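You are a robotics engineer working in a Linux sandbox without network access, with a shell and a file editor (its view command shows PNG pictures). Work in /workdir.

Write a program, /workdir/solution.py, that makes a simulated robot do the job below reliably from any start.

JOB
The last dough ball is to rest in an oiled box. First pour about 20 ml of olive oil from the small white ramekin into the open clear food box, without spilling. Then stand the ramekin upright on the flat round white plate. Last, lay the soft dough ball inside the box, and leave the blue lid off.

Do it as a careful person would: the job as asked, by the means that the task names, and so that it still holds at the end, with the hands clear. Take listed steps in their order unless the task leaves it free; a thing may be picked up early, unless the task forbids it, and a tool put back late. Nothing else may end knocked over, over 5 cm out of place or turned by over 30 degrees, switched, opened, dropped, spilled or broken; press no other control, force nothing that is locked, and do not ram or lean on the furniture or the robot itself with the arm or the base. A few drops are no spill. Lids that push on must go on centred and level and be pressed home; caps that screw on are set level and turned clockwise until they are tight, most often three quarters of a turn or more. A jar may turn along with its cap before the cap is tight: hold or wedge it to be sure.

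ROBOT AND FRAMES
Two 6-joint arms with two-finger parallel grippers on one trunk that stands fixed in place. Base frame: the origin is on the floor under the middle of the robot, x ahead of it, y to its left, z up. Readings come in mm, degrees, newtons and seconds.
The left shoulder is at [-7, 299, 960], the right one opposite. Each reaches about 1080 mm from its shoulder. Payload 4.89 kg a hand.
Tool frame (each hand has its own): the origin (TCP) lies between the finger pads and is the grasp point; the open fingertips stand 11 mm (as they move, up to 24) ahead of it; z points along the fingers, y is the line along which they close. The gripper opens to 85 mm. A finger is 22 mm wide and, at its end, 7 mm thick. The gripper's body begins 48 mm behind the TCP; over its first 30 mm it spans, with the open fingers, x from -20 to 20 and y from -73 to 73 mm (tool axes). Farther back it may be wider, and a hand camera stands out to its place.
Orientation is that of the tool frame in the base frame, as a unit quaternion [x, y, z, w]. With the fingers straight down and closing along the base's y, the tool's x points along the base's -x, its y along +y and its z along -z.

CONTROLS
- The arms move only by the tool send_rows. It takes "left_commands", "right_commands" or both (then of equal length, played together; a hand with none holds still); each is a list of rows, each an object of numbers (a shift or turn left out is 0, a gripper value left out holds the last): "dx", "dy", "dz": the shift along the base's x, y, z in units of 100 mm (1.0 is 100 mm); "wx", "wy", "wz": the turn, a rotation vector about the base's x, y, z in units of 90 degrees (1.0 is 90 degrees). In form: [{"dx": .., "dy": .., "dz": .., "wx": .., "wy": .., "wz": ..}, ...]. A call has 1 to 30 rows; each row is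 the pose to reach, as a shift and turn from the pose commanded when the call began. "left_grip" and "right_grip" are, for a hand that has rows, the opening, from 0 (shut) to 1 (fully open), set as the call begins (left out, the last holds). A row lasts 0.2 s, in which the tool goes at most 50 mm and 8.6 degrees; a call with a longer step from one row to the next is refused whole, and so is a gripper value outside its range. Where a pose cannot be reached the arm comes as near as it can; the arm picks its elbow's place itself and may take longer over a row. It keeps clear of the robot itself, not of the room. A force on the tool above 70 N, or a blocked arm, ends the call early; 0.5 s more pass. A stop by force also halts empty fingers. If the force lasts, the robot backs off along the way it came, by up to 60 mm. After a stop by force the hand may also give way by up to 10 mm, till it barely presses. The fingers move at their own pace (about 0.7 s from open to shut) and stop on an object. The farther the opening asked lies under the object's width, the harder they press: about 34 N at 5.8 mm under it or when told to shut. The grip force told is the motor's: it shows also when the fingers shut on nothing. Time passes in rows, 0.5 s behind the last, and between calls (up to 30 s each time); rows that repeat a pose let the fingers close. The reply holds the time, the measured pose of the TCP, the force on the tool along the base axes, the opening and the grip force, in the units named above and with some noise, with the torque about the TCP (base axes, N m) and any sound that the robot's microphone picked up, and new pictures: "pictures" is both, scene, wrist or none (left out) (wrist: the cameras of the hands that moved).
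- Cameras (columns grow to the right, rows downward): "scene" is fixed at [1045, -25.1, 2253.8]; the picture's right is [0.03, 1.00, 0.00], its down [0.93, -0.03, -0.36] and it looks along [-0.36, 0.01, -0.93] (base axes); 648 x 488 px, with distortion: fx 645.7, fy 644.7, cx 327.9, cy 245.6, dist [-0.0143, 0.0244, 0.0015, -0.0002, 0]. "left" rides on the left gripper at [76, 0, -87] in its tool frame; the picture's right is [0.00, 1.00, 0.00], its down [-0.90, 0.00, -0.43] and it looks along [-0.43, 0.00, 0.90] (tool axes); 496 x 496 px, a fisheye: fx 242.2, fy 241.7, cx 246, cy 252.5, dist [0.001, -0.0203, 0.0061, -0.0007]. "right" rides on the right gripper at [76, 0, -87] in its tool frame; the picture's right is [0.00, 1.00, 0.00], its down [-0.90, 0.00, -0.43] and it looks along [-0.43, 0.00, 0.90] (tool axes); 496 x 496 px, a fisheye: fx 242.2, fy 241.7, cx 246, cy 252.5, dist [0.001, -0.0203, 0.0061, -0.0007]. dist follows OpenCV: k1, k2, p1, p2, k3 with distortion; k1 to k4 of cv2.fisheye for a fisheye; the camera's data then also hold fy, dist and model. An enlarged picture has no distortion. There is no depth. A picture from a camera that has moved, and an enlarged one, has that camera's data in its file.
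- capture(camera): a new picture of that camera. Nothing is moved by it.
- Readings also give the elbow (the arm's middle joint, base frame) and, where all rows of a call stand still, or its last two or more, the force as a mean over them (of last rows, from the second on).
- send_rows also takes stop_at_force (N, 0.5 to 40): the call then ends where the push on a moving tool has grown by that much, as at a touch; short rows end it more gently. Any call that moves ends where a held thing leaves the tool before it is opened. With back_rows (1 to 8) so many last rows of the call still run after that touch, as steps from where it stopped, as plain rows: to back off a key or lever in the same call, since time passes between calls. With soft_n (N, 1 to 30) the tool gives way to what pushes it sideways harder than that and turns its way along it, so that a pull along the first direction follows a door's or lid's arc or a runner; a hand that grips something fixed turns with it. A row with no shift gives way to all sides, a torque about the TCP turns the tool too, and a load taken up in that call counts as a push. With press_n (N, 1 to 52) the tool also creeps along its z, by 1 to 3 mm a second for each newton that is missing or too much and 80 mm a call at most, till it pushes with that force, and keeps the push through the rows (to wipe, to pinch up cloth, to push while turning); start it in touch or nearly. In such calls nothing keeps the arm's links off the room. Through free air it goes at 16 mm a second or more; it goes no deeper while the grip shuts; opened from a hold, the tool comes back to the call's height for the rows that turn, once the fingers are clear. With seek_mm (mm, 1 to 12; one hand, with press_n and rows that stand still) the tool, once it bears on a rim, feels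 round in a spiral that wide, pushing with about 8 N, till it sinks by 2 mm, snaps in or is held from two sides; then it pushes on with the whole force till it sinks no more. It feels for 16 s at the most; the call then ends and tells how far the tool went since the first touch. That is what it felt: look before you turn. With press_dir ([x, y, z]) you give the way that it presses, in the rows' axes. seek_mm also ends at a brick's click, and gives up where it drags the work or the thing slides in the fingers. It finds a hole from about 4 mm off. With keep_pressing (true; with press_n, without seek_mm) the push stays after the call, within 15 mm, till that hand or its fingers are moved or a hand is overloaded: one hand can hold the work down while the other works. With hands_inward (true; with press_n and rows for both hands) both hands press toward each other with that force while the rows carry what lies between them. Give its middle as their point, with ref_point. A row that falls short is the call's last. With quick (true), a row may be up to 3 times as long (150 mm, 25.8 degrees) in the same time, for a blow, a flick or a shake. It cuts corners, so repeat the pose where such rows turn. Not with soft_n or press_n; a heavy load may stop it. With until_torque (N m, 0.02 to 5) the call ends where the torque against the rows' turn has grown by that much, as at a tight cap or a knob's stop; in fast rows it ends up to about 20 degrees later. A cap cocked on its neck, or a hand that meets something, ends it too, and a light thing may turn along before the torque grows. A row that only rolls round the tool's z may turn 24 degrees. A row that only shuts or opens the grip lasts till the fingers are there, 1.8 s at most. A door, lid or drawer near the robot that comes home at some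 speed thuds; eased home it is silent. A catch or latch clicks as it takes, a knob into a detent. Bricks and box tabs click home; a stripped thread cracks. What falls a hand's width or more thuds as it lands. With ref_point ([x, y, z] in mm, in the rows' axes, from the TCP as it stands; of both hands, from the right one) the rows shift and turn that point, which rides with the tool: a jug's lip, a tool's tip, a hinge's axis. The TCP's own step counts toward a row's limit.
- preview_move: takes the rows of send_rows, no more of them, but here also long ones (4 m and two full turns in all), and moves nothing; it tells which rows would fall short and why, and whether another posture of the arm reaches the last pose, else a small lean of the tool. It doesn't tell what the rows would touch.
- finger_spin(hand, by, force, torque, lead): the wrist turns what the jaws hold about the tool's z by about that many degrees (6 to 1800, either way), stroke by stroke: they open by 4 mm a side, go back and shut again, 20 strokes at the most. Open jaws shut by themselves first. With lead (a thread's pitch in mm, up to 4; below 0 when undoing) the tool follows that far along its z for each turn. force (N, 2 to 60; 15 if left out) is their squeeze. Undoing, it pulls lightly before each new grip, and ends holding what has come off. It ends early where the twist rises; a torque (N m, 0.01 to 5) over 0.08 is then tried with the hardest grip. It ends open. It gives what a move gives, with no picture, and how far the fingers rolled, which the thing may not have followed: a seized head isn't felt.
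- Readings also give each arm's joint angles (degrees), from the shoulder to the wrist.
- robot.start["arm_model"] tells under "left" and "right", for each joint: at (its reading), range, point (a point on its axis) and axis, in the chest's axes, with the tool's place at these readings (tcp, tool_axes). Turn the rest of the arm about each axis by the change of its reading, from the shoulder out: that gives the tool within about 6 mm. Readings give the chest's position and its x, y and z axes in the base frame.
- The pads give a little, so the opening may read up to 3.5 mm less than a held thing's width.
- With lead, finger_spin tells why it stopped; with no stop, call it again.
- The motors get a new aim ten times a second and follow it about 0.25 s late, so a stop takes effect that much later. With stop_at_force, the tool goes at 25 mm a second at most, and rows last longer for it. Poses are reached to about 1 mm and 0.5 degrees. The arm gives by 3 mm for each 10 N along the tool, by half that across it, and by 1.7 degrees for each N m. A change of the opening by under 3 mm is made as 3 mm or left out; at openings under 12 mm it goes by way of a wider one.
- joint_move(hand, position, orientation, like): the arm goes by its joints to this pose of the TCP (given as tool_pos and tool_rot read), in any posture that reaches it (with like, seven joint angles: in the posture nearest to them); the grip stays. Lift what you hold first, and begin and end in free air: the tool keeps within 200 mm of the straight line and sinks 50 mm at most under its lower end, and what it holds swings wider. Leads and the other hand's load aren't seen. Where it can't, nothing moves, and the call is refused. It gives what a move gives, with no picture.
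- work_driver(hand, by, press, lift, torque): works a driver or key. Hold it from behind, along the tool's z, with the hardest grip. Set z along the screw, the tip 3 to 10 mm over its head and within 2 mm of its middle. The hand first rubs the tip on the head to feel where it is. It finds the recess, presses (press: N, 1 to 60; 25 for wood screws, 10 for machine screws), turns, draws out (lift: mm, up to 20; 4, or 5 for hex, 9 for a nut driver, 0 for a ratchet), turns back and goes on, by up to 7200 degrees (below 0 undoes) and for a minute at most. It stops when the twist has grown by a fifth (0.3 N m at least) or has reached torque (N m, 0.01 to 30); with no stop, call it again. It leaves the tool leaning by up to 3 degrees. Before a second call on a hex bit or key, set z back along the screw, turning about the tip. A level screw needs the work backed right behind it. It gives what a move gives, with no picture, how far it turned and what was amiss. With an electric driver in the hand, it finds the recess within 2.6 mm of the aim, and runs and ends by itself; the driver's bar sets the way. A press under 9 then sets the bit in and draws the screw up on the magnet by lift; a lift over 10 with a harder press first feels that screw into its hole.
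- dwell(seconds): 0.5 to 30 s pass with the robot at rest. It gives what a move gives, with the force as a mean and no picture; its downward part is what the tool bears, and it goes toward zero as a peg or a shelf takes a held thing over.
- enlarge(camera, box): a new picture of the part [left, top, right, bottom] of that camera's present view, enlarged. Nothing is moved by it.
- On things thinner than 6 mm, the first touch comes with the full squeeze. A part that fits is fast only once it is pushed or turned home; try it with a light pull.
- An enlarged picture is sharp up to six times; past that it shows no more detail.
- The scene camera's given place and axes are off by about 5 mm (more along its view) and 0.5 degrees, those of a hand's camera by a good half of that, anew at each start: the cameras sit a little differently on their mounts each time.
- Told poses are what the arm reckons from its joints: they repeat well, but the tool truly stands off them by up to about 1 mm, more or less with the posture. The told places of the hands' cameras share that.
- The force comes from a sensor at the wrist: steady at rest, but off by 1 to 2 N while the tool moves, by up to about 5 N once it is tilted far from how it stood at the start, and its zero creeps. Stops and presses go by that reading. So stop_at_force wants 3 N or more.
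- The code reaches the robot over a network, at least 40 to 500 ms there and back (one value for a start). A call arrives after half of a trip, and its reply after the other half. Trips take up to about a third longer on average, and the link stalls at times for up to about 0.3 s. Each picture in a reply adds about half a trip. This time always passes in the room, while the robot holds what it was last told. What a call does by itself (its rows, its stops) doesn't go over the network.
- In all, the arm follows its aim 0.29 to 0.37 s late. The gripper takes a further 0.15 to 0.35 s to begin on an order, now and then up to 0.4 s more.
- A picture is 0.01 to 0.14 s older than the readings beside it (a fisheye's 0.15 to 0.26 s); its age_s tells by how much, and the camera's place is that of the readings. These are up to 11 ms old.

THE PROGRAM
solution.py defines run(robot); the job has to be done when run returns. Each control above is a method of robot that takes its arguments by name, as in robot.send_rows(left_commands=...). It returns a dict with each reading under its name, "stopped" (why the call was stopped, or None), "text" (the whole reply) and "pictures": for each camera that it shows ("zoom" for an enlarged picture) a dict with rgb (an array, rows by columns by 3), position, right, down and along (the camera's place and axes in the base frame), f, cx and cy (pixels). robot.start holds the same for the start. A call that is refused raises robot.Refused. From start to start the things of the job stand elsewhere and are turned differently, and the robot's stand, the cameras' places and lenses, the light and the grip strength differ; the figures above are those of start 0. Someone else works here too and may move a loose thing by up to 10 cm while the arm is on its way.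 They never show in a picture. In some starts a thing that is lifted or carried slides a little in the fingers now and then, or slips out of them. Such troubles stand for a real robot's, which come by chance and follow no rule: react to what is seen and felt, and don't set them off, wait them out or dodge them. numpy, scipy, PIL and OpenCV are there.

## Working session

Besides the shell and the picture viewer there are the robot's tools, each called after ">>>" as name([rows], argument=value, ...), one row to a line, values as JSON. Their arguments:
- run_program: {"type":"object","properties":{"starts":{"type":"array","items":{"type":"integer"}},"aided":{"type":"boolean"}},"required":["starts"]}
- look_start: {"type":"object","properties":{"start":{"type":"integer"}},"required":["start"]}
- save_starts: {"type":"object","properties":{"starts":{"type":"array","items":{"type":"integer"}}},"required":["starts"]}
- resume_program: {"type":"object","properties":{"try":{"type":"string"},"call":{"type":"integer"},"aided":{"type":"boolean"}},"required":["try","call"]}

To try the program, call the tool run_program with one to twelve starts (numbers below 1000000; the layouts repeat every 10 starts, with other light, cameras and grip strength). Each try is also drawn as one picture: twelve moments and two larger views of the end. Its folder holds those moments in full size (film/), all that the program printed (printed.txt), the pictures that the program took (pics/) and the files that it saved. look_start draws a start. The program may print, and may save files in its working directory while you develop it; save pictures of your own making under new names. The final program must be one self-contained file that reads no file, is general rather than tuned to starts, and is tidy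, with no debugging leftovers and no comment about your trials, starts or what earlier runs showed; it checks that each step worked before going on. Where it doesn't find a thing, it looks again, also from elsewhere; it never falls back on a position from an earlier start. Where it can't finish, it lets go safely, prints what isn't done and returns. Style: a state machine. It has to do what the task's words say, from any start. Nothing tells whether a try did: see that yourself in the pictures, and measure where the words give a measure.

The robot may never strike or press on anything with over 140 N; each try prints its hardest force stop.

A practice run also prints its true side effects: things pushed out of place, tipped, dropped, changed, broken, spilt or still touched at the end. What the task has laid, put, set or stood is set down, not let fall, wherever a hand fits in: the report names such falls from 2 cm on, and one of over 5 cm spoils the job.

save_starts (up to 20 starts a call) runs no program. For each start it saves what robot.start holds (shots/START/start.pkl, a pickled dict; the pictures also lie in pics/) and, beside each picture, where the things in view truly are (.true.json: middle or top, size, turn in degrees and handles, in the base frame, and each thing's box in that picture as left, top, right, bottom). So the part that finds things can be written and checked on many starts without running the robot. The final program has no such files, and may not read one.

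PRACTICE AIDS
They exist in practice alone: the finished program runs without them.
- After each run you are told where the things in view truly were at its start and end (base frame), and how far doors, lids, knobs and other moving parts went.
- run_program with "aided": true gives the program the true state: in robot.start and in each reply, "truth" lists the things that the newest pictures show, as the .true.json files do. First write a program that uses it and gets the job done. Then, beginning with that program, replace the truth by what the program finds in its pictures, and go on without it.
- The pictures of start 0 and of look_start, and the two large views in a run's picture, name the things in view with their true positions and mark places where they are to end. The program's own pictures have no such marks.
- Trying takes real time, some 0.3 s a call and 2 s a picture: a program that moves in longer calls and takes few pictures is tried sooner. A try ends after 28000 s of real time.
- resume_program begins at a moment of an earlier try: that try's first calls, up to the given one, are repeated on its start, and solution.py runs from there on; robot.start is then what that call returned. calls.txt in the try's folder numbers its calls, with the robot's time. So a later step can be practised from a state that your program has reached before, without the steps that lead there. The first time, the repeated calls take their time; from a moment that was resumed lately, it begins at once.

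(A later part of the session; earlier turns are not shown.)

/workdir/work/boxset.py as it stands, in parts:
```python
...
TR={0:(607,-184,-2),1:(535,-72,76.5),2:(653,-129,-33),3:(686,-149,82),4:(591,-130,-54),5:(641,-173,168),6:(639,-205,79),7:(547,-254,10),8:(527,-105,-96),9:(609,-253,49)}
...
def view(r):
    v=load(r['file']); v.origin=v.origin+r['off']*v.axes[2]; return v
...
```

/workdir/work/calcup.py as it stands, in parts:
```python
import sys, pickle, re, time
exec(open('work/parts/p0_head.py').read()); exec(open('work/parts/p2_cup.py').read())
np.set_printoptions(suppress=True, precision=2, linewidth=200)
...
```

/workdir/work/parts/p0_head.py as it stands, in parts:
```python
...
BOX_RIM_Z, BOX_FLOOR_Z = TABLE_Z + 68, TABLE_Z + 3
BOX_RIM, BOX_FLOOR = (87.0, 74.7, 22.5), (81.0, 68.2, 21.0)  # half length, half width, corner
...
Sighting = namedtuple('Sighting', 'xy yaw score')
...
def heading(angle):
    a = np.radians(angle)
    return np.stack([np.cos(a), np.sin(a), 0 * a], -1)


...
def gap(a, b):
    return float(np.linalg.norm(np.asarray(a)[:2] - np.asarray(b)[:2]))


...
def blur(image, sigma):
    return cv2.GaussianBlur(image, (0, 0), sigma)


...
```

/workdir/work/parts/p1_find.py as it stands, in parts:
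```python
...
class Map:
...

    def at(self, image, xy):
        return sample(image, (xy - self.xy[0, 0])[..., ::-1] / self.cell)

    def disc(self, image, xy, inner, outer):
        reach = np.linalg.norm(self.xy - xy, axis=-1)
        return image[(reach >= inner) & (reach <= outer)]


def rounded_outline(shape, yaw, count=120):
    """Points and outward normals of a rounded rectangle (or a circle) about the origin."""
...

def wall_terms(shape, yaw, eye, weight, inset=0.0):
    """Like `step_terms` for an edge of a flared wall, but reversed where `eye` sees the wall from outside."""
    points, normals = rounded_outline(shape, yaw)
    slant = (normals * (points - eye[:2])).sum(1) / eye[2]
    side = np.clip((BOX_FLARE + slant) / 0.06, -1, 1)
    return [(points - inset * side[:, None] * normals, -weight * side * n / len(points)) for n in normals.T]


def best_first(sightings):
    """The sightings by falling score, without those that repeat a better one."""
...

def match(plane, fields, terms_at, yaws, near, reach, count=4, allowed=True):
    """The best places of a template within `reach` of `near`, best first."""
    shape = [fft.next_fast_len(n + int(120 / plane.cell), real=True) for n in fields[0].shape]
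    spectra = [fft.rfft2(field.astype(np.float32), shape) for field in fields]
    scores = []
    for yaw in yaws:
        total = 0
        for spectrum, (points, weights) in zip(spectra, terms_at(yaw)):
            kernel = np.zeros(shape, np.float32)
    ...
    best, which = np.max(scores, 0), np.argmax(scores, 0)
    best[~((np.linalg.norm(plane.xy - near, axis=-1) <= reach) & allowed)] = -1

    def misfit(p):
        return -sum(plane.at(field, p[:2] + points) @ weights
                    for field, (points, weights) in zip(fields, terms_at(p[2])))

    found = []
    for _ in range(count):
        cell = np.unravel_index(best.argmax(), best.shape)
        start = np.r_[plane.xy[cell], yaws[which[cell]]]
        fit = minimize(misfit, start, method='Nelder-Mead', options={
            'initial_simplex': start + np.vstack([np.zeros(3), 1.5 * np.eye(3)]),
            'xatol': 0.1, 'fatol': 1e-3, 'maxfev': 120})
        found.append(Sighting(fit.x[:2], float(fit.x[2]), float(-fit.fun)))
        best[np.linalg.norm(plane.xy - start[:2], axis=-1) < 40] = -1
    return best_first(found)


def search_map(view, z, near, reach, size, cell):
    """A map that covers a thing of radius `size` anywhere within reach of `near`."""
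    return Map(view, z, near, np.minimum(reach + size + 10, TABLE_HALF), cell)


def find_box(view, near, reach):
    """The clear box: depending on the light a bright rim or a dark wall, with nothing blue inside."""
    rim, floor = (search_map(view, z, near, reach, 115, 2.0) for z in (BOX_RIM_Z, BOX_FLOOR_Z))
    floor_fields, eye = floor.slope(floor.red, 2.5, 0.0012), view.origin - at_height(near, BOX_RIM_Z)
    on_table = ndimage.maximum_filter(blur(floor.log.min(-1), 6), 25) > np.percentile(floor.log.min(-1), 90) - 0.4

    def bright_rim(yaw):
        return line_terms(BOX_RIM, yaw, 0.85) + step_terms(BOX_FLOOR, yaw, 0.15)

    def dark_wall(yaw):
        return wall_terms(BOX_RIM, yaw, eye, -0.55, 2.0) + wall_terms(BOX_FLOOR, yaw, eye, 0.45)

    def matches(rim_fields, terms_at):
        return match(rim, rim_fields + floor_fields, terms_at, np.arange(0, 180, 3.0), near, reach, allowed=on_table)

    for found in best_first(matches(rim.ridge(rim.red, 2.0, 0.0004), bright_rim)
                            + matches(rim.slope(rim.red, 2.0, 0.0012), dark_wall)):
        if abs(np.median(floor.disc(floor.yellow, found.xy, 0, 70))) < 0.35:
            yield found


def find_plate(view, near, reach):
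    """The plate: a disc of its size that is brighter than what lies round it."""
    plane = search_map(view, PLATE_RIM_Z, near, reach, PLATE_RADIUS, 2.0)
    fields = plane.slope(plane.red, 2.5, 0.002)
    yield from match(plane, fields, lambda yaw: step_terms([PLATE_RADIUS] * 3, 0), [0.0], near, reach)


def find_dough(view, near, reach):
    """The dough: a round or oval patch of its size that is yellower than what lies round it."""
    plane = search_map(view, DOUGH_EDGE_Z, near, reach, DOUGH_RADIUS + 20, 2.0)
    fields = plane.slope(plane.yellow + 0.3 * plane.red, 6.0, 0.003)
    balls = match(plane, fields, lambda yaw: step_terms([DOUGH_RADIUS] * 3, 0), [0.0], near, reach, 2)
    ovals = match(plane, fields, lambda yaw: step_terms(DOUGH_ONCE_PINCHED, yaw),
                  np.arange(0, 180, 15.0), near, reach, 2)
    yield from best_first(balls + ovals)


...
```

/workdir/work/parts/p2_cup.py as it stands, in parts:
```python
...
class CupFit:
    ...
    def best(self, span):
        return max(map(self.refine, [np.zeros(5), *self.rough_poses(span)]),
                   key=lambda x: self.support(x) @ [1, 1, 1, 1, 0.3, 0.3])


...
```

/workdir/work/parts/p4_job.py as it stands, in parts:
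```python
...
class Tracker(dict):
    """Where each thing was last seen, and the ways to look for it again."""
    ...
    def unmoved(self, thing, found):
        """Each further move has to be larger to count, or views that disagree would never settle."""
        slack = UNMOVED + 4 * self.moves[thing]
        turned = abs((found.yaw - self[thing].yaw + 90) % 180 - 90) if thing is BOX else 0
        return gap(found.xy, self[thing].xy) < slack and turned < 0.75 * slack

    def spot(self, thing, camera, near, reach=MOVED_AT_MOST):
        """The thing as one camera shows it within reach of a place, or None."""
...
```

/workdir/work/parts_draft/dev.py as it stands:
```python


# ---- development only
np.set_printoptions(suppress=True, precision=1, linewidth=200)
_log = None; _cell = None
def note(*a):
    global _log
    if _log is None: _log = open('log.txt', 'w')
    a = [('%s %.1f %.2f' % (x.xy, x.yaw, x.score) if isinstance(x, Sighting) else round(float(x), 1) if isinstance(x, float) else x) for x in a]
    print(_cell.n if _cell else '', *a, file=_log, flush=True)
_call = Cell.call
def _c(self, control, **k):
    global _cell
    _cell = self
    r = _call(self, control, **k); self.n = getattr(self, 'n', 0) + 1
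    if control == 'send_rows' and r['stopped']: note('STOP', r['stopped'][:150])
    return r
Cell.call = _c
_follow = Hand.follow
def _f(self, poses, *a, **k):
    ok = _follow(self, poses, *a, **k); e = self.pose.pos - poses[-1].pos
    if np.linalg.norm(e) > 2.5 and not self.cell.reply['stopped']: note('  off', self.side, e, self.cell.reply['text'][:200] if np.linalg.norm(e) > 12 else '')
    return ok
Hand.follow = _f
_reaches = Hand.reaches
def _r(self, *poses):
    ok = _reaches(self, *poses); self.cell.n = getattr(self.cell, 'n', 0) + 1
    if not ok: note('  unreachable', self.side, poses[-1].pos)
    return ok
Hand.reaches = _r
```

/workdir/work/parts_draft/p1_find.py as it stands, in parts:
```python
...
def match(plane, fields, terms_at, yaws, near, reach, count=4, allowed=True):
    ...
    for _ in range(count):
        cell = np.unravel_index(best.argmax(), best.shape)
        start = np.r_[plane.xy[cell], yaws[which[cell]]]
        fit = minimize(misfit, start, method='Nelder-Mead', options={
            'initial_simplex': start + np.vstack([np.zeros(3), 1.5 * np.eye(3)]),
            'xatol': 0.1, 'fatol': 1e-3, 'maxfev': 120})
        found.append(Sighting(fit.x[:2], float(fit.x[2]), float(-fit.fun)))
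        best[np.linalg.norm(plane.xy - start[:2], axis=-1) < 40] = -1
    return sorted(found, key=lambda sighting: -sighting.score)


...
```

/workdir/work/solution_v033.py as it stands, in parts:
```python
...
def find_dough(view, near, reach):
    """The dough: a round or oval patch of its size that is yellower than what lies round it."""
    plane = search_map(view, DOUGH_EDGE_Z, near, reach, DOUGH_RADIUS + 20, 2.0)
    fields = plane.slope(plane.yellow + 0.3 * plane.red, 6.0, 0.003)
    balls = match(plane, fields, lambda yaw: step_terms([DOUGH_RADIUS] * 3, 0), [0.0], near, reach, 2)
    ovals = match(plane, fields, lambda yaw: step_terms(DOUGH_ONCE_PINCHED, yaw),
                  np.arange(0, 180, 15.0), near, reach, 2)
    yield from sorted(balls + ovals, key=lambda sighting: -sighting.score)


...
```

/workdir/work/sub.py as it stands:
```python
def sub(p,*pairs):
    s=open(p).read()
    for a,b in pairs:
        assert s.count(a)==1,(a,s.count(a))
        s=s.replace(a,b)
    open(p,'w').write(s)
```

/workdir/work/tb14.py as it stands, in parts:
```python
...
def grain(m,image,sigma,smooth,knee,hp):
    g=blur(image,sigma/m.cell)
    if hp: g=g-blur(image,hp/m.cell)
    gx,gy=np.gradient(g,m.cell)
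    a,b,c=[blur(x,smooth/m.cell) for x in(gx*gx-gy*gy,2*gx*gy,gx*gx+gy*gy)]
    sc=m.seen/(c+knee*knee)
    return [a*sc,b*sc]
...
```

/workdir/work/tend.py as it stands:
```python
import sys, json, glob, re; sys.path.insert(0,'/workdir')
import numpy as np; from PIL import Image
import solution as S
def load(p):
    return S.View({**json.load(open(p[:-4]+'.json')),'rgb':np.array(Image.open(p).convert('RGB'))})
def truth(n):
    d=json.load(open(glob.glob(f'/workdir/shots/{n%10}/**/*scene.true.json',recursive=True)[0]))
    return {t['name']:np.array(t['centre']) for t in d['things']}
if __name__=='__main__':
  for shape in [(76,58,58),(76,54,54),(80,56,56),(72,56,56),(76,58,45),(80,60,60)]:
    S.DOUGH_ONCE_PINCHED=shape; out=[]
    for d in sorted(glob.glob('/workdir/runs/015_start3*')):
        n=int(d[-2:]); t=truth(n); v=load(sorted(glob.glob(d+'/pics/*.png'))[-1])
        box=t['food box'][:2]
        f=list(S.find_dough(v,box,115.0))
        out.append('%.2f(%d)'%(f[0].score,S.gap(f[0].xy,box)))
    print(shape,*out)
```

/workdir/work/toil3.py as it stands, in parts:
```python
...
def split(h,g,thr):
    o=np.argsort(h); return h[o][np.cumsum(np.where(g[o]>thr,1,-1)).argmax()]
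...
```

```bash
cd /workdir/work && python3 - <<'E'
import re
p='parts/p1_find.py'; s=open(p).read()
# undo the two-cue attempt
a=s.index('def wall_terms'); b=s.index('def match(')
s=s[:a]+'''def edge_terms(shape, yaw, weight=1.0):
    """Places and weights on the two grain fields for an outline of any contrast."""
    points, normals = rounded_outline(shape, yaw)
    nx, ny = normals.T
    return [(points, weight * w / len(points)) for w in (nx * nx - ny * ny, 2 * nx * ny)]


'''+s[b:]
s=s.replace('return best_first(found)','return sorted(found, key=lambda sighting: -sighting.score)').replace('yield from best_first(balls + ovals)','yield from sorted(balls + ovals, key=lambda sighting: -sighting.score)')
a=s.index('def find_box'); b=s.index('def find_plate')
s=s[:a]+'''def find_box(view, near, reach):
    """The clear box: faint edges along its rim and its floor, light or dark, and nothing blue."""
    rim, floor = (search_map(view, z, near, reach, 115, 2.0) for z in (BOX_RIM_Z, BOX_FLOOR_Z))
    fields = rim.grain(rim.red, 0.001) + floor.grain(floor.red, 0.001)

    def terms_at(yaw):
        return edge_terms(BOX_RIM, yaw, 0.6) + edge_terms(BOX_FLOOR, yaw, 0.4)

    on_table = ndimage.maximum_filter(blur(floor.log.min(-1), 6), 25) > np.percentile(floor.log.min(-1), 90) - 0.4
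    for found in match(rim, fields, terms_at, np.arange(0, 180, 3.0), near, reach, allowed=on_table):
        if abs(np.median(floor.disc(floor.yellow, found.xy, 0, 70))) < 0.35:
            yield found


'''+s[b:]
s=s.replace('''    def at(self, image, xy):''','''    def grain(self, image, knee):
        """Squashed direction of the sharp edges, as two fields in which both signs count alike."""
        gx, gy = np.gradient(blur(image, 1 / self.cell) - blur(image, 4 / self.cell), self.cell)
        xx, xy, yy = (blur(product, 2 / self.cell) for product in (gx * gx, gx * gy, gy * gy))
        scale = self.seen / (xx + yy + knee * knee)
        return [(xx - yy) * scale, 2 * xy * scale]

    def at(self, image, xy):''')
open(p,'w').write(s)
p='parts/p0_head.py'; s=open(p).read(); s=re.sub(r'BOX_FLARE.*\n','',s); open(p,'w').write(s)
E
sh build.sh; diff solution_v033.py ../solution.py | grep -c '^[<>]'; cat > tb15.py <<'E'
from boxset import *
from multiprocessing import Pool
import solution_v033 as O
def one(a):
    f,n=a; v=load(f); t=np.array(TR[n%10][:2],float); out=[]
    for M in(O,S):
        c=list(M.find_box(v,np.array(S.TABLE_MIDDLE),np.inf))
        rank=[i for i,x in enumerate(c) if S.gap(x.xy,t)<35]; bad=[x for x in c if S.gap(x.xy,t)>=35]
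        out+=[rank[0] if rank else 9,c[rank[0]].score if rank else 0,bad[0].score if bad else 0,*((bad[0].xy-t) if bad else (0,0))]
    return out
if __name__=='__main__':
    F=[(pic(d.split('/')[-1],5),int(d.split('start')[-1])) for d in sorted(glob.glob('/workdir/runs/03[234]_*')+glob.glob('/workdir/runs/02[67]_*'))]
    with Pool(2) as p: A=np.array(p.map(one,F))
    for name,o in(('old',A[:,:5]),('new',A[:,5:])): print(name,len(o),'ranks',np.bincount(o[:,0].astype(int)),'good',np.percentile(o[:,1],[0,5,25,50]).round(2),'bad',np.percentile(o[:,2],[50,90,100]).round(2))
    for i in np.argsort(-A[:,7])[:6]: print(F[i][1],A[i,5:].round(2))
    for i in np.argsort(A[:,6])[:4]: print(F[i][1],A[i].round(2))
E
python3 tb15.py; python3 tb12.py
```

```text
20
old 60 ranks [58  1  0  0  0  0  0  0  0  1] good [0.   0.56 0.68 0.79] bad [0.55 0.58 0.62]
new 60 ranks [60] good [0.61 0.69 0.77 0.84] bad [0.53 0.56 0.58]
84 [  0.     0.85   0.58 281.36 -45.62]
91 [   0.      0.88    0.57  292.4  -118.12]
66 [  0.     0.92   0.57 228.33 -18.42]
109 [  0.     0.73   0.57 527.25 321.66]
89 [  0.     0.85   0.56 265.66 -25.38]
79 [  0.     0.84   0.56 256.81 -39.11]
7892 [   0.      0.64    0.55   62.19 -490.46    0.      0.61    0.53  258.6
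  -98.48]
60 [  0.     0.72   0.56 240.38 -23.49   0.     0.68   0.52 369.29  84.9 ]
87 [  0.     0.61   0.54 275.17  -9.47   0.     0.68   0.51 267.23  -2.81]
63 [   0.      0.72    0.54 -127.16 -331.93    0.      0.69    0.51  355.95
   -6.01]
0 old 416 sure 312 good pct [0.   0.55 0.64 0.82 0.91] bad [0.46 0.52 0.58 0.63] wrong first 22 wrong sure 0 err [3.8 9.7]
0 new 416 sure 309 good pct [0.48 0.55 0.63 0.85 0.89] bad [0.41 0.52 0.6  0.64] wrong first 4 wrong sure 0 err [4.1 9.7]
    026_start65 88 right look_at_dough [0.   0.36  nan 0.   0.31  nan]
    027_start73 54 right pour [0.52 0.44 2.58 0.   0.48  nan]
    027_start76 18 right let_go [0.97 0.46 4.24 0.9  0.64 4.62]
    032_start88 18 right let_go [0.98 0.53 2.09 0.92 0.6  1.28]
    032_start89 62 right carry_to_box [0.   0.41  nan 0.   0.37  nan]
    032_start89 66 right carry_to_box [0.   0.4   nan 0.   0.37  nan]
    032_start97 18 right let_go [0.97 0.45 1.85 0.9  0.6  1.1 ]
    034_start871203 6 scene let_go [ 0.73  0.39 15.62  0.94  0.63  6.21]
-8 old 84 sure 40 good pct [0.   0.   0.54 0.63 0.78] bad [0.46 0.54 0.7  0.78] wrong first 14 wrong sure 2 err [ 5.9 12.4]
-8 new 84 sure 61 good pct [0.5  0.56 0.61 0.84 0.88] bad [0.4  0.51 0.63 0.87] wrong first 1 wrong sure 1 err [ 5.1 10.1]
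8 old 83 sure 48 good pct [0.   0.   0.55 0.66 0.81] bad [0.45 0.54 0.58 0.59] wrong first 15 wrong sure 0 err [3.4 9.9]
8 new 83 sure 61 good pct [0.48 0.55 0.62 0.83 0.88] bad [0.41 0.52 0.6  0.64] wrong first 1 wrong sure 0 err [3.1 8.6]
```

```bash
cd /workdir/work && cat > tb16.py <<'E'
from boxset import *
from multiprocessing import Pool
import collections, solution_v033 as O
R=[r for r in pickle.load(open('boxset.pkl','rb')) if r['state'] in('carry_to_box','pour','lay_dough') and r['cam']!='scene']
class C:
    def __init__(s,v): s.v=v
    def close_up(s,*a): return s.v
def one(a):
    i,moved=a; r=R[i]; rng=np.random.default_rng(i); t=np.array(r['truth'][:2],float); out=[]
    d=S.heading(rng.uniform(0,360))[:2]*(rng.uniform(25,70) if moved else 0)
    for M in(O,S):
        T=M.Tracker(C(view(r))); T[M.BOX]=M.Sighting(t+d,r['truth'][2],1)
        f=T.spot(M.BOX,'x',t+d)
        out.append('none' if f is None else 'unmoved' if T.unmoved(M.BOX,f) else 'moved right' if S.gap(f.xy,t)<15 else 'moved WRONG')
    return out
if __name__=='__main__':
    with Pool(2) as p:
        for moved in(0,1):
            A=p.map(one,[(i,moved) for i in range(len(R))])
            for k,n in enumerate(('old','new')): print('moved' if moved else 'still',n,dict(collections.Counter(a[k] for a in A)))
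E
python3 tb16.py
```

```text
still old {'unmoved': 179, 'none': 5, 'moved right': 2}
still new {'unmoved': 182, 'none': 4}
moved old {'moved right': 102, 'none': 84}
moved new {'moved right': 81, 'none': 105}
numpy/_core/fromnumeric.py:3860: RuntimeWarning: Mean of empty slice.
  return _methods._mean(a, axis=axis, dtype=dtype,
numpy/_core/_methods.py:144: RuntimeWarning: invalid value encountered in divide
  ret = ret.dtype.type(ret / rcount)
```

```bash
cd /workdir/work && python3 - <<'E'
from sub import sub
sub('parts/p1_find.py',
('''    for _ in range(count):
        cell =''','''    while len(found) < count and best.max() > -1:
        cell ='''),
('''        fit = minimize(misfit, start, method='Nelder-Mead', options={
''','''        fit = minimize(misfit, start, method='Nelder-Mead', bounds=list(zip(start - 12, start + 12)), options={
'''))
E
sh build.sh; python3 -W error tb16.py; sh build.sh dev.py; sed -n '/^def match/,/^def search_map/p' parts/p1_find.py; cat parts/inject.py | head -70
```

```text
still old {'unmoved': 179, 'none': 5, 'moved right': 2}
still new {'unmoved': 182, 'none': 4}
moved old {'moved right': 102, 'none': 84}
moved new {'moved right': 81, 'none': 105}
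def match(plane, fields, terms_at, yaws, near, reach, count=4, allowed=True):
    """The best places of a template within `reach` of `near`, best first."""
    shape = [fft.next_fast_len(n + int(120 / plane.cell), real=True) for n in fields[0].shape]
    spectra = [fft.rfft2(field.astype(np.float32), shape) for field in fields]
    scores = []
    for yaw in yaws:
        total = 0
        for spectrum, (points, weights) in zip(spectra, terms_at(yaw)):
            kernel = np.zeros(shape, np.float32)
            np.add.at(kernel, tuple(np.round(-points / plane.cell).astype(int).T), weights)
            total = total + spectrum * fft.rfft2(kernel)
        scores.append(fft.irfft2(total, shape)[:fields[0].shape[0], :fields[0].shape[1]])
    best, which = np.max(scores, 0), np.argmax(scores, 0)
    best[~((np.linalg.norm(plane.xy - near, axis=-1) <= reach) & allowed)] = -1

    def misfit(p):
        return -sum(plane.at(field, p[:2] + points) @ weights
                    for field, (points, weights) in zip(fields, terms_at(p[2])))

    found = []
    while len(found) < count and best.max() > -1:
        cell = np.unravel_index(best.argmax(), best.shape)
        start = np.r_[plane.xy[cell], yaws[which[cell]]]
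        fit = minimize(misfit, start, method='Nelder-Mead', bounds=list(zip(start - 12, start + 12)), options={
            'initial_simplex': start + np.vstack([np.zeros(3), 1.5 * np.eye(3)]),
            'xatol': 0.1, 'fatol': 1e-3, 'maxfev': 120})
        found.append(Sighting(fit.x[:2], float(fit.x[2]), float(-fit.fun)))
        best[np.linalg.norm(plane.xy - start[:2], axis=-1) < 40] = -1
    return sorted(found, key=lambda sighting: -sighting.score)


def search_map(view, z, near, reach, size, cell):


# ---- fault injection, development only
import os, re
_m = re.findall(r'start(\d+)', os.getcwd() + ' ' + os.path.realpath('.'))
_START = int(_m[-1]) if _m else None
_done = set()
def _once(key):
    if key in _done: return False
    _done.add(key); note('INJECT', key); return True
def _before(owner, name, f):
    g = getattr(owner, name)
    def h(self, *a, **k):
        f(self, *a, **k); return g(self, *a, **k)
    setattr(owner, name, h)
def _fool(job, thing, dx, dy, dyaw=0):
    s = job.things[thing]; job.things[thing] = Sighting(s.xy + [dx, dy], s.yaw + dyaw, s.score)
def _scenario(k):
    if k == 0:   # the ramekin slips out after the short lift; the dough after its first lift
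        n = [0]
        def a(job):
            n[0] += 1
            if n[0] == 2 and _once('slip cup'): job.left.set_opening(20); job.left.go(job.left.aim.shifted(20 * UP)); job.left.set_opening(0)
        _before(Job, 'check_hold', a)
        def b(job):
            if job.pinch and job.right.aim.pos[2] < 1010 and _once('slip dough'): job.right.set_opening(70, 2); job.right.go(job.right.aim.shifted(20 * UP)); job.right.set_opening(PINCH_GAP); job.cell.wait(.6)
        _before(Job, 'grips_dough', b)
    if k == 1:   # setbacks while holding, over the box
        def a(job):
            if abs(angle_between(job.cup_now().axis, UP) - 38) < 6 and _once('setback at brink'): raise Setback('injected')
        _before(Job, 'check_hold', a)
        def b(job):
            if job.things.inside_box(job.right.aim.pos) > 30 and _once('setback over box'): raise Setback('injected')
        _before(Job, 'check_carrying', b)
    if k == 2:   # the ramekin and the dough are not where they were measured
        _wrap(Job, 'choose_lip_heading', lambda r, job: _once('cup') and _fool(job, RAMEKIN, -40, 80))
        _wrap(Job, 'choose_pinch', lambda r, job: _once('dough') and _fool(job, DOUGH, -80, 50))
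    if k == 3:   # the box and the plate are not where they were measured when the hand arrives
        _wrap(Job, 'box_moved', lambda r, job: _once('box') and _fool(job, BOX, 70, 60, 10))
        _wrap(Job, 'plate_moved', lambda r, job: _once('plate') and _fool(job, PLATE, 20, -90))
        g = Tracker.moved
        def m(t, thing, cameras, hand=None):
            r = g(t, thing, cameras, hand)
            if thing is BOX and hand and hand.side == 'left' and _once('box2'): t[BOX] = t[BOX]._replace(xy=t[BOX].xy + [40, -50])
            return r
        Tracker.moved = m
    if k == 4:   # the scene camera shows nothing
        g = Cell.view
        def v(cell, camera, picture):
            return g(cell, camera, {**picture, 'rgb': np.full_like(picture['rgb'], 128)} if camera == 'scene' else picture)
        Cell.view = v
    if k == 5: globals()['OIL_WANTED'] = 28.0
    if k == 6: globals()['OIL_WANTED'] = 8.0
    if k == 7:   # small moves
        _wrap(Job, 'choose_lip_heading', lambda r, job: _once('cup') and _fool(job, RAMEKIN, 18, -12))
        _wrap(Job, 'box_moved', lambda r, job: _once('box') and _fool(job, BOX, 0, -30))
        _wrap(Job, 'plate_moved', lambda r, job: _once('plate') and _fool(job, PLATE, 25, 10))
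        _wrap(Job, 'choose_pinch', lambda r, job: _once('dough') and _fool(job, DOUGH, -10, 25))
        g = Tracker.moved
        def m(t, thing, cameras, hand=None):
            r = g(t, thing, cameras, hand)
            if thing is BOX and hand and hand.side == 'left' and _once('box2'): t[BOX] = t[BOX]._replace(xy=t[BOX].xy + [0, 25])
            return r
        Tracker.moved = m
    if k == 8:   # setbacks at the plate, and a give-up with the dough in hand
        _wrap(Job, 'plate_moved', lambda r, job: job.cup_now().rim[2] < 1000 and _once('plate') and (_ for _ in ()).throw(Setback('injected')))
        def b(job):
            if _once('give up'): raise Unfinished('injected')
        _before(Job, 'check_carrying', b)
    if k == 9:   # the dough slips out on its way, and the ramekin is set down off the plateException ignored in: <_io.FileIO name='boxset.pkl' mode='rb' closefd=True>
Traceback (most recent call last):
  File "/workdir/work/tb16.py", line 4, in <module>
    R=[r for r in pickle.load(open('boxset.pkl','rb')) if r['state'] in('carry_to_box','pour','lay_dough') and r['cam']!='scene']
ResourceWarning: unclosed file <_io.BufferedReader name='boxset.pkl'>
Exception ignored in: <_io.FileIO name='/workdir/runs/026_start64/pics/138_zoom.json' mode='rb' closefd=True>
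Traceback (most recent call last):
  File "/workdir/work/tend.py", line 5, in load
Exception ignored in: <_io.FileIO name='/workdir/runs/026_start60/pics/047_zoom.json' mode='rb' closefd=True>
Traceback (most recent call last):
  File "/workdir/work/tend.py", line 5, in load
    return S.View({**json.load(open(p[:-4]+'.json')),'rgb':np.array(Image.open(p).convert('RGB'))})
ResourceWarning: unclosed file <_io.TextIOWrapper name='/workdir/runs/026_start64/pics/138_zoom.json' mode='r' encoding='UTF-8'>
    return S.View({**json.load(open(p[:-4]+'.json')),'rgb':np.array(Image.open(p).convert('RGB'))})
ResourceWarning: unclosed file <_io.TextIOWrapper name='/workdir/runs/026_start60/pics/047_zoom.json' mode='r' encoding='UTF-8'>
Exception ignored in: <_io.FileIO name='/workdir/runs/026_start64/pics/138_zoom.json' mode='rb' closefd=True>
Traceback (most recent call last):
  File "/workdir/work/tend.py", line 5, in load
    return S.View({**json.load(open(p[:-4]+'.json')),'rgb':np.array(Image.open(p).convert('RGB'))})
ResourceWarning: unclosed file <_io.TextIOWrapper name='/workdir/runs/026_start64/pics/138_zoom.json' mode='r' encoding='UTF-8'>
Exception ignored in: <_io.FileIO name='/workdir/runs/026_start60/pics/047_zoom.json' mode='rb' closefd=True>
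Traceback (most recent call last):
  File "/workdir/work/tend.py", line 5, in load
    return S.View({**json.load(open(p[:-4]+'.json')),'rgb':np.array(Image.open(p).convert('RGB'))})
ResourceWarning: unclosed file <_io.TextIOWrapper name='/workdir/runs/026_start60/pics/047_zoom.json' mode='r' encoding='UTF-8'>
Exception ignored in: <_io.FileIO name='/workdir/runs/026_start65/pics/047_zoom.json' mode='rb' closefd=True>
Traceback (most recent call last):
  File "/workdir/work/tend.py", line 5, in load
    return S.View({**json.load(open(p[:-4]+'.json')),'rgb':np.array(Image.open(p).convert('RGB'))})
ResourceWarning: unclosed file <_io.TextIOWrapper name='/workdir/runs/026_start65/pics/047_zoom.json' mode='r' encoding='UTF-8'>
Exception ignored in: <_io.FileIO name='/workdir/runs/026_start60/pics/052_zoom.json' mode='rb' closefd=True>
Traceback (most recent call last):
  File "/workdir/work/tend.py", line 5, in load
    return S.View({**json.load(open(p[:-4]+'.json')),'rgb':np.array(Image.open(p).convert('RGB'))})
ResourceWarning: unclosed file <_io.TextIOWrapper name='/workdir/runs/026_start60/pics/052_zoom.json' mode='r' encoding='UTF-8'>
Exception ignored in: <_io.FileIO name='/workdir/runs/026_start65/pics/047_zoom.json' mode='rb' closefd=True>
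Traceback (most recent call last):
  File "/workdir/work/tend.py", line 5, in load
    return S.View({**json.load(open(p[:-4]+'.json')),'rgb':np.array(Image.open(p).convert('RGB'))})
ResourceWarning: unclosed file <_io.TextIOWrapper name='/workdir/runs/026_start65/pics/047_zoom.json' mode='r' encoding='UTF-8'>
Exception ignored in: <_io.FileIO name='/workdir/runs/026_start60/pics/052_zoom.json' mode='rb' closefd=True>
Traceback (most recent call last):
  File "/workdir/work/tend.py", line 5, in load
    return S.View({**json.load(open(p[:-4]+'.json')),'rgb':np.array(Image.open(p).convert('RGB'))})
ResourceWarning: unclosed file <_io.TextIOWrapper name='/workdir/runs/026_start60/pics/052_zoom.json' mode='r' encoding='UTF-8'>
Exception ignored in: <_io.FileIO name='/workdir/runs/026_start65/pics/052_zoom.json' mode='rb' closefd=True>
Traceback (most recent call last):
  File "/workdir/work/tend.py", line 5, in load
    return S.View({**json.load(open(p[:-4]+'.json')),'rgb':np.array(Image.open(p).convert('RGB'))})
ResourceWarning: unclosed file <_io.TextIOWrapper name='/workdir/runs/026_start65/pics/052_zoom.json' mode='r' encoding='UTF-8'>
Exception ignored in: <_io.FileIO name='/workdir/runs/026_start60/pics/064_zoom.json' mode='rb' closefd=True>
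Traceback (most recent call last):
  File "/workdir/work/tend.py", line 5, in load
    return S.View({**json.load(open(p[:-4]+'.json')),'rgb':np.array(Image.open(p).convert('RGB'))})
ResourceWarning: unclosed file <_io.TextIOWrapper name='/workdir/runs/026_start60/pics/064_zoom.json' mode='r' encoding='UTF-8'>
Exception ignored in: <_io.FileIO name='/workdir/runs/026_start65/pics/052_zoom.json' mode='rb' closefd=True>
Traceback (most recent call last):
  File "/workdir/work/tend.py", line 5, in load
    return S.View({**json.load(open(p[:-4]+'.json')),'rgb':np.array(Image.open(p).convert('RGB'))})
ResourceWarning: unclosed file <_io.TextIOWrapper name='/workdir/runs/026_start65/pics/052_zoom.json' mode='r' encoding='UTF-8'>
Exception ignored in: <_io.FileIO name='/workdir/runs/026_start60/pics/064_zoom.json' mode='rb' closefd=True>
Traceback (most recent call last):
  File "/workdir/work/tend.py", line 5, in load
    return S.View({**json.load(open(p[:-4]+'.json')),'rgb':np.array(Image.open(p).convert('RGB'))})
ResourceWarning: unclosed file <_io.TextIOWrapper name='/workdir/runs/026_start60/pics/064_zoom.json' mode='r' encoding='UTF-8'>
Exception ignored in: <_io.FileIO name='/workdir/runs/026_start65/pics/064_zoom.json' mode='rb' closefd=True>
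Traceback (most recent call last):
  File "/workdir/work/tend.py", line 5, in load
    return S.View({**json.load(open(p[:-4]+'.json')),'rgb':np.array(Image.open(p).convert('RGB'))})
ResourceWarning: unclosed file <_io.TextIOWrapper name='/workdir/runs/026_start65/pics/064_zoom.json' mode='r' encoding='UTF-8'>
Exception ignored in: <_io.FileIO name='/workdir/runs/026_start60/pics/134_zoom.json' mode='rb' closefd=True>
Traceback (most recent call last):
  File "/workdir/work/tend.py", line 5, in load
    return S.View({**json.load(open(p[:-4]+'.json')),'rgb':np.array(Image.open(p).convert('RGB'))})
ResourceWarning: unclosed file <_io.TextIOWrapper name='/workdir/runs/026_start60/pics/134_zoom.json' mode='r' encoding='UTF-8'>
Exception ignored in: <_io.FileIO name='/workdir/runs/026_start65/pics/064_zoom.json' mode='rb' closefd=True>
Traceback (most recent call last):
  File "/workdir/work/tend.py", line 5, in load
    return S.View({**json.load(open(p[:-4]+'.json')),'rgb':np.array(Image.open(p).convert('RGB'))})
ResourceWarning: unclosed file <_io.TextIOWrapper name='/workdir/runs/026_start65/pics/064_zoom.json' mode='r' encoding='UTF-8'>
Exception ignored in: <_io.FileIO name='/workdir/runs/026_start60/pics/134_zoom.json' mode='rb' closefd=True>
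Traceback (most recent call last):
  File "/workdir/work/tend.py", line 5, in load
    return S.View({**json.load(open(p[:-4]+'.json')),'rgb':np.array(Image.open(p).convert('RGB'))})
ResourceWarning: unclosed file <_io.TextIOWrapper name='/workdir/runs/026_start60/pics/134_zoom.json' mode='r' encoding='UTF-8'>
Exception ignored in: <_io.FileIO name='/workdir/runs/026_start65/pics/138_zoom.json' mode='rb' closefd=True>
Traceback (most recent call last):
  File "/workdir/work/tend.py", line 5, in load
    return S.View({**json.load(open(p[:-4]+'.json')),'rgb':np.array(Image.open(p).convert('RGB'))})
ResourceWarning: unclosed file <_io.TextIOWrapper name='/workdir/runs/026_start65/pics/138_zoom.json' mode='r' encoding='UTF-8'>
Exception ignored in: <_io.FileIO name='/workdir/runs/026_start60/pics/139_zoom.json' mode='rb' closefd=True>
Traceback (most recent call last):
  File "/workdir/work/tend.py", line 5, in load
    return S.View({**json.load(open(p[:-4]+'.json')),'rgb':np.array(Image.open(p).convert('RGB'))})
ResourceWarning: unclosed file <_io.TextIOWrapper name='/workdir/runs/026_start60/pics/139_zoom.json' mode='r' encoding='UTF-8'>
Exception ignored in: <_io.FileIO name='/workdir/runs/026_start65/pics/138_zoom.json' mode='rb' closefd=True>
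Traceback (most recent call last):
  File "/workdir/work/tend.py", line 5, in load
    return S.View({**json.load(open(p[:-4]+'.json')),'rgb':np.array(Image.open(p).convert('RGB'))})
ResourceWarning: unclosed file <_io.TextIOWrapper name='/workdir/runs/026_start65/pics/138_zoom.json' mode='r' encoding='UTF-8'>
Exception ignored in: <_io.FileIO name='/workdir/runs/026_start60/pics/139_zoom.json' mode='rb' closefd=True>
Traceback (most recent call last):
  File "/workdir/work/tend.py", line 5, in load
    return S.View({**json.load(open(p[:-4]+'.json')),'rgb':np.array(Image.open(p).convert('RGB'))})
ResourceWarning: unclosed file <_io.TextIOWrapper name='/workdir/runs/026_start60/pics/139_zoom.json' mode='r' encoding='UTF-8'>
Exception ignored in: <_io.FileIO name='/workdir/runs/026_start65/pics/143_zoom.json' mode='rb' closefd=True>
Traceback (most recent call last):
  File "/workdir/work/tend.py", line 5, in load
    return S.View({**json.load(open(p[:-4]+'.json')),'rgb':np.array(Image.open(p).convert('RGB'))})
ResourceWarning: unclosed file <_io.TextIOWrapper name='/workdir/runs/026_start65/pics/143_zoom.json' mode='r' encoding='UTF-8'>
Exception ignored in: <_io.FileIO name='/workdir/runs/026_start61/pics/047_zoom.json' mode='rb' closefd=True>
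Traceback (most recent call last):
  File "/workdir/work/tend.py", line 5, in load
    return S.View({**json.load(open(p[:-4]+'.json')),'rgb':np.array(Image.open(p).convert('RGB'))})
ResourceWarning: unclosed file <_io.TextIOWrapper name='/workdir/runs/026_start61/pics/047_zoom.json' mode='r' encoding='UTF-8'>
Exception ignored in: <_io.FileIO name='/workdir/runs/026_start65/pics/143_zoom.json' mode='rb' closefd=True>
Traceback (most recent call last):
  File "/workdir/work/tend.py", line 5, in load
    return S.View({**json.load(open(p[:-4]+'.json')),'rgb':np.array(Image.open(p).convert('RGB'))})
ResourceWarning: unclosed file <_io.TextIOWrapper name='/workdir/runs/026_start65/pics/143_zoom.json' mode='r' encoding='UTF-8'>
Exception ignored in: <_io.FileIO name='/workdir/runs/026_start61/pics/047_zoom.json' mode='rb' closefd=True>
Traceback (most recent call last):
  File "/workdir/work/tend.py", line 5, in load
    return S.View({**json.load(open(p[:-4]+'.json')),'rgb':np.array(Image.open(p).convert('RGB'))})
ResourceWarning: unclosed file <_io.TextIOWrapper name='/workdir/runs/026_start61/pics/047_zoom.json' mode='r' encoding='UTF-8'>
Exception ignored in: <_io.FileIO name='/workdir/runs/026_start66/pics/047_zoom.json' mode='rb' closefd=True>
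Traceback (most recent call last):
  File "/workdir/work/tend.py", line 5, in load
    return S.View({**json.load(open(p[:-4]+'.json')),'rgb':np.array(Image.open(p).convert('RGB'))})
ResourceWarning: unclosed file <_io.TextIOWrapper name='/workdir/runs/026_start66/pics/047_zoom.json' mode='r' encoding='UTF-8'>
Exception ignored in: <_io.FileIO name='/workdir/runs/026_start61/pics/052_zoom.json' mode='rb' closefd=True>
Traceback (most recent call last):
  File "/workdir/work/tend.py", line 5, in load
    return S.View({**json.load(open(p[:-4]+'.json')),'rgb':np.array(Image.open(p).convert('RGB'))})
ResourceWarning: unclosed file <_io.TextIOWrapper name='/workdir/runs/026_start61/pics/052_zoom.json' mode='r' encoding='UTF-8'>
Exception ignored in: <_io.FileIO name='/workdir/runs/026_start66/pics/047_zoom.json' mode='rb' closefd=True>
Traceback (most recent call last):
  File "/workdir/work/tend.py", line 5, in load
    return S.View({**json.load(open(p[:-4]+'.json')),'rgb':np.array(Image.open(p).convert('RGB'))})
ResourceWarning: unclosed file <_io.TextIOWrapper name='/workdir/runs/026_start66/pics/047_zoom.json' mode='r' encoding='UTF-8'>
Exception ignored in: <_io.FileIO name='/workdir/runs/026_start66/pics/052_zoom.json' mode='rb' closefd=True>
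Traceback (most recent call last):
  File "/workdir/work/tend.py", line 5, in load
    return S.View({**json.load(open(p[:-4]+'.json')),'rgb':np.array(Image.open(p).convert('RGB'))})
ResourceWarning: unclosed file <_io.TextIOWrapper name='/workdir/runs/026_start66/pics/052_zoom.json' mode='r' encoding='UTF-8'>
< truncated lines 146-3585 >
...on' mode='r' encoding='UTF-8'>
Exception ignored in: <_io.FileIO name='/workdir/runs/032_start94/pics/077_zoom.json' mode='rb' closefd=True>
Traceback (most recent call last):
  File "/workdir/work/tend.py", line 5, in load
    return S.View({**json.load(open(p[:-4]+'.json')),'rgb':np.array(Image.open(p).convert('RGB'))})
ResourceWarning: unclosed file <_io.TextIOWrapper name='/workdir/runs/032_start94/pics/077_zoom.json' mode='r' encoding='UTF-8'>
Exception ignored in: <_io.FileIO name='/workdir/runs/034_start871203/pics/086_zoom.json' mode='rb' closefd=True>
Traceback (most recent call last):
  File "/workdir/work/tend.py", line 5, in load
    return S.View({**json.load(open(p[:-4]+'.json')),'rgb':np.array(Image.open(p).convert('RGB'))})
ResourceWarning: unclosed file <_io.TextIOWrapper name='/workdir/runs/034_start871203/pics/086_zoom.json' mode='r' encoding='UTF-8'>
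Exception ignored in: <_io.FileIO name='/workdir/runs/032_start94/pics/148_zoom.json' mode='rb' closefd=True>
Traceback (most recent call last):
  File "/workdir/work/tend.py", line 5, in load
    return S.View({**json.load(open(p[:-4]+'.json')),'rgb':np.array(Image.open(p).convert('RGB'))})
ResourceWarning: unclosed file <_io.TextIOWrapper name='/workdir/runs/032_start94/pics/148_zoom.json' mode='r' encoding='UTF-8'>
Exception ignored in: <_io.FileIO name='/workdir/runs/034_start871203/pics/102_zoom.json' mode='rb' closefd=True>
Traceback (most recent call last):
  File "/workdir/work/tend.py", line 5, in load
    return S.View({**json.load(open(p[:-4]+'.json')),'rgb':np.array(Image.open(p).convert('RGB'))})
ResourceWarning: unclosed file <_io.TextIOWrapper name='/workdir/runs/034_start871203/pics/102_zoom.json' mode='r' encoding='UTF-8'>
Exception ignored in: <_io.FileIO name='/workdir/runs/032_start94/pics/148_zoom.json' mode='rb' closefd=True>
Traceback (most recent call last):
  File "/workdir/work/tend.py", line 5, in load
    return S.View({**json.load(open(p[:-4]+'.json')),'rgb':np.array(Image.open(p).convert('RGB'))})
ResourceWarning: unclosed file <_io.TextIOWrapper name='/workdir/runs/032_start94/pics/148_zoom.json' mode='r' encoding='UTF-8'>
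Exception ignored in: <_io.FileIO name='/workdir/runs/034_start871203/pics/102_zoom.json' mode='rb' closefd=True>
Traceback (most recent call last):
  File "/workdir/work/tend.py", line 5, in load
    return S.View({**json.load(open(p[:-4]+'.json')),'rgb':np.array(Image.open(p).convert('RGB'))})
ResourceWarning: unclosed file <_io.TextIOWrapper name='/workdir/runs/034_start871203/pics/102_zoom.json' mode='r' encoding='UTF-8'>
Exception ignored in: <_io.FileIO name='/workdir/runs/032_start94/pics/152_zoom.json' mode='rb' closefd=True>
Traceback (most recent call last):
  File "/workdir/work/tend.py", line 5, in load
    return S.View({**json.load(open(p[:-4]+'.json')),'rgb':np.array(Image.open(p).convert('RGB'))})
ResourceWarning: unclosed file <_io.TextIOWrapper name='/workdir/runs/032_start94/pics/152_zoom.json' mode='r' encoding='UTF-8'>
Exception ignored in: <_io.FileIO name='/workdir/runs/034_start871203/pics/179_zoom.json' mode='rb' closefd=True>
Traceback (most recent call last):
  File "/workdir/work/tend.py", line 5, in load
    return S.View({**json.load(open(p[:-4]+'.json')),'rgb':np.array(Image.open(p).convert('RGB'))})
ResourceWarning: unclosed file <_io.TextIOWrapper name='/workdir/runs/034_start871203/pics/179_zoom.json' mode='r' encoding='UTF-8'>
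Exception ignored in: <_io.FileIO name='/workdir/runs/032_start94/pics/152_zoom.json' mode='rb' closefd=True>
Traceback (most recent call last):
  File "/workdir/work/tend.py", line 5, in load
    return S.View({**json.load(open(p[:-4]+'.json')),'rgb':np.array(Image.open(p).convert('RGB'))})
ResourceWarning: unclosed file <_io.TextIOWrapper name='/workdir/runs/032_start94/pics/152_zoom.json' mode='r' encoding='UTF-8'>
Exception ignored in: <_io.FileIO name='/workdir/runs/034_start871203/pics/179_zoom.json' mode='rb' closefd=True>
Traceback (most recent call last):
  File "/workdir/work/tend.py", line 5, in load
    return S.View({**json.load(open(p[:-4]+'.json')),'rgb':np.array(Image.open(p).convert('RGB'))})
ResourceWarning: unclosed file <_io.TextIOWrapper name='/workdir/runs/034_start871203/pics/179_zoom.json' mode='r' encoding='UTF-8'>
Exception ignored in: <_io.FileIO name='/workdir/runs/032_start95/pics/055_zoom.json' mode='rb' closefd=True>
Traceback (most recent call last):
  File "/workdir/work/tend.py", line 5, in load
    return S.View({**json.load(open(p[:-4]+'.json')),'rgb':np.array(Image.open(p).convert('RGB'))})
ResourceWarning: unclosed file <_io.TextIOWrapper name='/workdir/runs/032_start95/pics/055_zoom.json' mode='r' encoding='UTF-8'>
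Exception ignored in: <_io.FileIO name='/workdir/runs/034_start871203/pics/183_zoom.json' mode='rb' closefd=True>
Traceback (most recent call last):
  File "/workdir/work/tend.py", line 5, in load
    return S.View({**json.load(open(p[:-4]+'.json')),'rgb':np.array(Image.open(p).convert('RGB'))})
ResourceWarning: unclosed file <_io.TextIOWrapper name='/workdir/runs/034_start871203/pics/183_zoom.json' mode='r' encoding='UTF-8'>
Exception ignored in: <_io.FileIO name='/workdir/runs/032_start95/pics/055_zoom.json' mode='rb' closefd=True>
Traceback (most recent call last):
  File "/workdir/work/tend.py", line 5, in load
    return S.View({**json.load(open(p[:-4]+'.json')),'rgb':np.array(Image.open(p).convert('RGB'))})
ResourceWarning: unclosed file <_io.TextIOWrapper name='/workdir/runs/032_start95/pics/055_zoom.json' mode='r' encoding='UTF-8'>
Exception ignored in: <_io.FileIO name='/workdir/runs/034_start871203/pics/183_zoom.json' mode='rb' closefd=True>
Traceback (most recent call last):
  File "/workdir/work/tend.py", line 5, in load
    return S.View({**json.load(open(p[:-4]+'.json')),'rgb':np.array(Image.open(p).convert('RGB'))})
ResourceWarning: unclosed file <_io.TextIOWrapper name='/workdir/runs/034_start871203/pics/183_zoom.json' mode='r' encoding='UTF-8'>
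Exception ignored in: <_io.FileIO name='/workdir/runs/032_start95/pics/060_zoom.json' mode='rb' closefd=True>
Traceback (most recent call last):
  File "/workdir/work/tend.py", line 5, in load
    return S.View({**json.load(open(p[:-4]+'.json')),'rgb':np.array(Image.open(p).convert('RGB'))})
ResourceWarning: unclosed file <_io.TextIOWrapper name='/workdir/runs/032_start95/pics/060_zoom.json' mode='r' encoding='UTF-8'>
Exception ignored in: <_io.FileIO name='/workdir/runs/034_start871203/pics/188_zoom.json' mode='rb' closefd=True>
Traceback (most recent call last):
  File "/workdir/work/tend.py", line 5, in load
    return S.View({**json.load(open(p[:-4]+'.json')),'rgb':np.array(Image.open(p).convert('RGB'))})
ResourceWarning: unclosed file <_io.TextIOWrapper name='/workdir/runs/034_start871203/pics/188_zoom.json' mode='r' encoding='UTF-8'>
Exception ignored in: <_io.FileIO name='/workdir/runs/032_start95/pics/060_zoom.json' mode='rb' closefd=True>
Traceback (most recent call last):
  File "/workdir/work/tend.py", line 5, in load
    return S.View({**json.load(open(p[:-4]+'.json')),'rgb':np.array(Image.open(p).convert('RGB'))})
ResourceWarning: unclosed file <_io.TextIOWrapper name='/workdir/runs/032_start95/pics/060_zoom.json' mode='r' encoding='UTF-8'>
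Exception ignored in: <_io.FileIO name='/workdir/runs/034_start871203/pics/188_zoom.json' mode='rb' closefd=True>
Traceback (most recent call last):
  File "/workdir/work/tend.py", line 5, in load
    return S.View({**json.load(open(p[:-4]+'.json')),'rgb':np.array(Image.open(p).convert('RGB'))})
ResourceWarning: unclosed file <_io.TextIOWrapper name='/workdir/runs/034_start871203/pics/188_zoom.json' mode='r' encoding='UTF-8'>
Exception ignored in: <_io.FileIO name='/workdir/runs/032_start95/pics/073_zoom.json' mode='rb' closefd=True>
Traceback (most recent call last):
  File "/workdir/work/tend.py", line 5, in load
    return S.View({**json.load(open(p[:-4]+'.json')),'rgb':np.array(Image.open(p).convert('RGB'))})
ResourceWarning: unclosed file <_io.TextIOWrapper name='/workdir/runs/032_start95/pics/073_zoom.json' mode='r' encoding='UTF-8'>
Exception ignored in: <_io.FileIO name='/workdir/runs/034_start871203/pics/191_zoom.json' mode='rb' closefd=True>
Traceback (most recent call last):
  File "/workdir/work/tend.py", line 5, in load
    return S.View({**json.load(open(p[:-4]+'.json')),'rgb':np.array(Image.open(p).convert('RGB'))})
ResourceWarning: unclosed file <_io.TextIOWrapper name='/workdir/runs/034_start871203/pics/191_zoom.json' mode='r' encoding='UTF-8'>
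Exception ignored in: <_io.FileIO name='/workdir/runs/032_start95/pics/073_zoom.json' mode='rb' closefd=True>
Traceback (most recent call last):
  File "/workdir/work/tend.py", line 5, in load
    return S.View({**json.load(open(p[:-4]+'.json')),'rgb':np.array(Image.open(p).convert('RGB'))})
ResourceWarning: unclosed file <_io.TextIOWrapper name='/workdir/runs/032_start95/pics/073_zoom.json' mode='r' encoding='UTF-8'>
Exception ignored in: <_io.FileIO name='/workdir/runs/034_start871203/pics/191_zoom.json' mode='rb' closefd=True>
Traceback (most recent call last):
  File "/workdir/work/tend.py", line 5, in load
    return S.View({**json.load(open(p[:-4]+'.json')),'rgb':np.array(Image.open(p).convert('RGB'))})
ResourceWarning: unclosed file <_io.TextIOWrapper name='/workdir/runs/034_start871203/pics/191_zoom.json' mode='r' encoding='UTF-8'>
Exception ignored in: <_io.FileIO name='/workdir/runs/032_start95/pics/143_zoom.json' mode='rb' closefd=True>
Traceback (most recent call last):
  File "/workdir/work/tend.py", line 5, in load
    return S.View({**json.load(open(p[:-4]+'.json')),'rgb':np.array(Image.open(p).convert('RGB'))})
ResourceWarning: unclosed file <_io.TextIOWrapper name='/workdir/runs/032_start95/pics/143_zoom.json' mode='r' encoding='UTF-8'>
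Exception ignored in: <_io.FileIO name='/workdir/runs/032_start95/pics/143_zoom.json' mode='rb' closefd=True>
Traceback (most recent call last):
  File "/workdir/work/tend.py", line 5, in load
    return S.View({**json.load(open(p[:-4]+'.json')),'rgb':np.array(Image.open(p).convert('RGB'))})
ResourceWarning: unclosed file <_io.TextIOWrapper name='/workdir/runs/032_start95/pics/143_zoom.json' mode='r' encoding='UTF-8'>
Exception ignored in: <_io.FileIO name='/workdir/runs/032_start95/pics/148_zoom.json' mode='rb' closefd=True>
Traceback (most recent call last):
  File "/workdir/work/tend.py", line 5, in load
    return S.View({**json.load(open(p[:-4]+'.json')),'rgb':np.array(Image.open(p).convert('RGB'))})
ResourceWarning: unclosed file <_io.TextIOWrapper name='/workdir/runs/032_start95/pics/148_zoom.json' mode='r' encoding='UTF-8'>
Exception ignored in: <_io.FileIO name='/workdir/runs/032_start95/pics/148_zoom.json' mode='rb' closefd=True>
Traceback (most recent call last):
  File "/workdir/work/tend.py", line 5, in load
    return S.View({**json.load(open(p[:-4]+'.json')),'rgb':np.array(Image.open(p).convert('RGB'))})
ResourceWarning: unclosed file <_io.TextIOWrapper name='/workdir/runs/032_start95/pics/148_zoom.json' mode='r' encoding='UTF-8'>
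Exception ignored in: <_io.FileIO name='/workdir/runs/032_start96/pics/057_zoom.json' mode='rb' closefd=True>
Traceback (most recent call last):
  File "/workdir/work/tend.py", line 5, in load
    return S.View({**json.load(open(p[:-4]+'.json')),'rgb':np.array(Image.open(p).convert('RGB'))})
ResourceWarning: unclosed file <_io.TextIOWrapper name='/workdir/runs/032_start96/pics/057_zoom.json' mode='r' encoding='UTF-8'>
Exception ignored in: <_io.FileIO name='/workdir/runs/032_start96/pics/057_zoom.json' mode='rb' closefd=True>
Traceback (most recent call last):
  File "/workdir/work/tend.py", line 5, in load
    return S.View({**json.load(open(p[:-4]+'.json')),'rgb':np.array(Image.open(p).convert('RGB'))})
ResourceWarning: unclosed file <_io.TextIOWrapper name='/workdir/runs/032_start96/pics/057_zoom.json' mode='r' encoding='UTF-8'>
```

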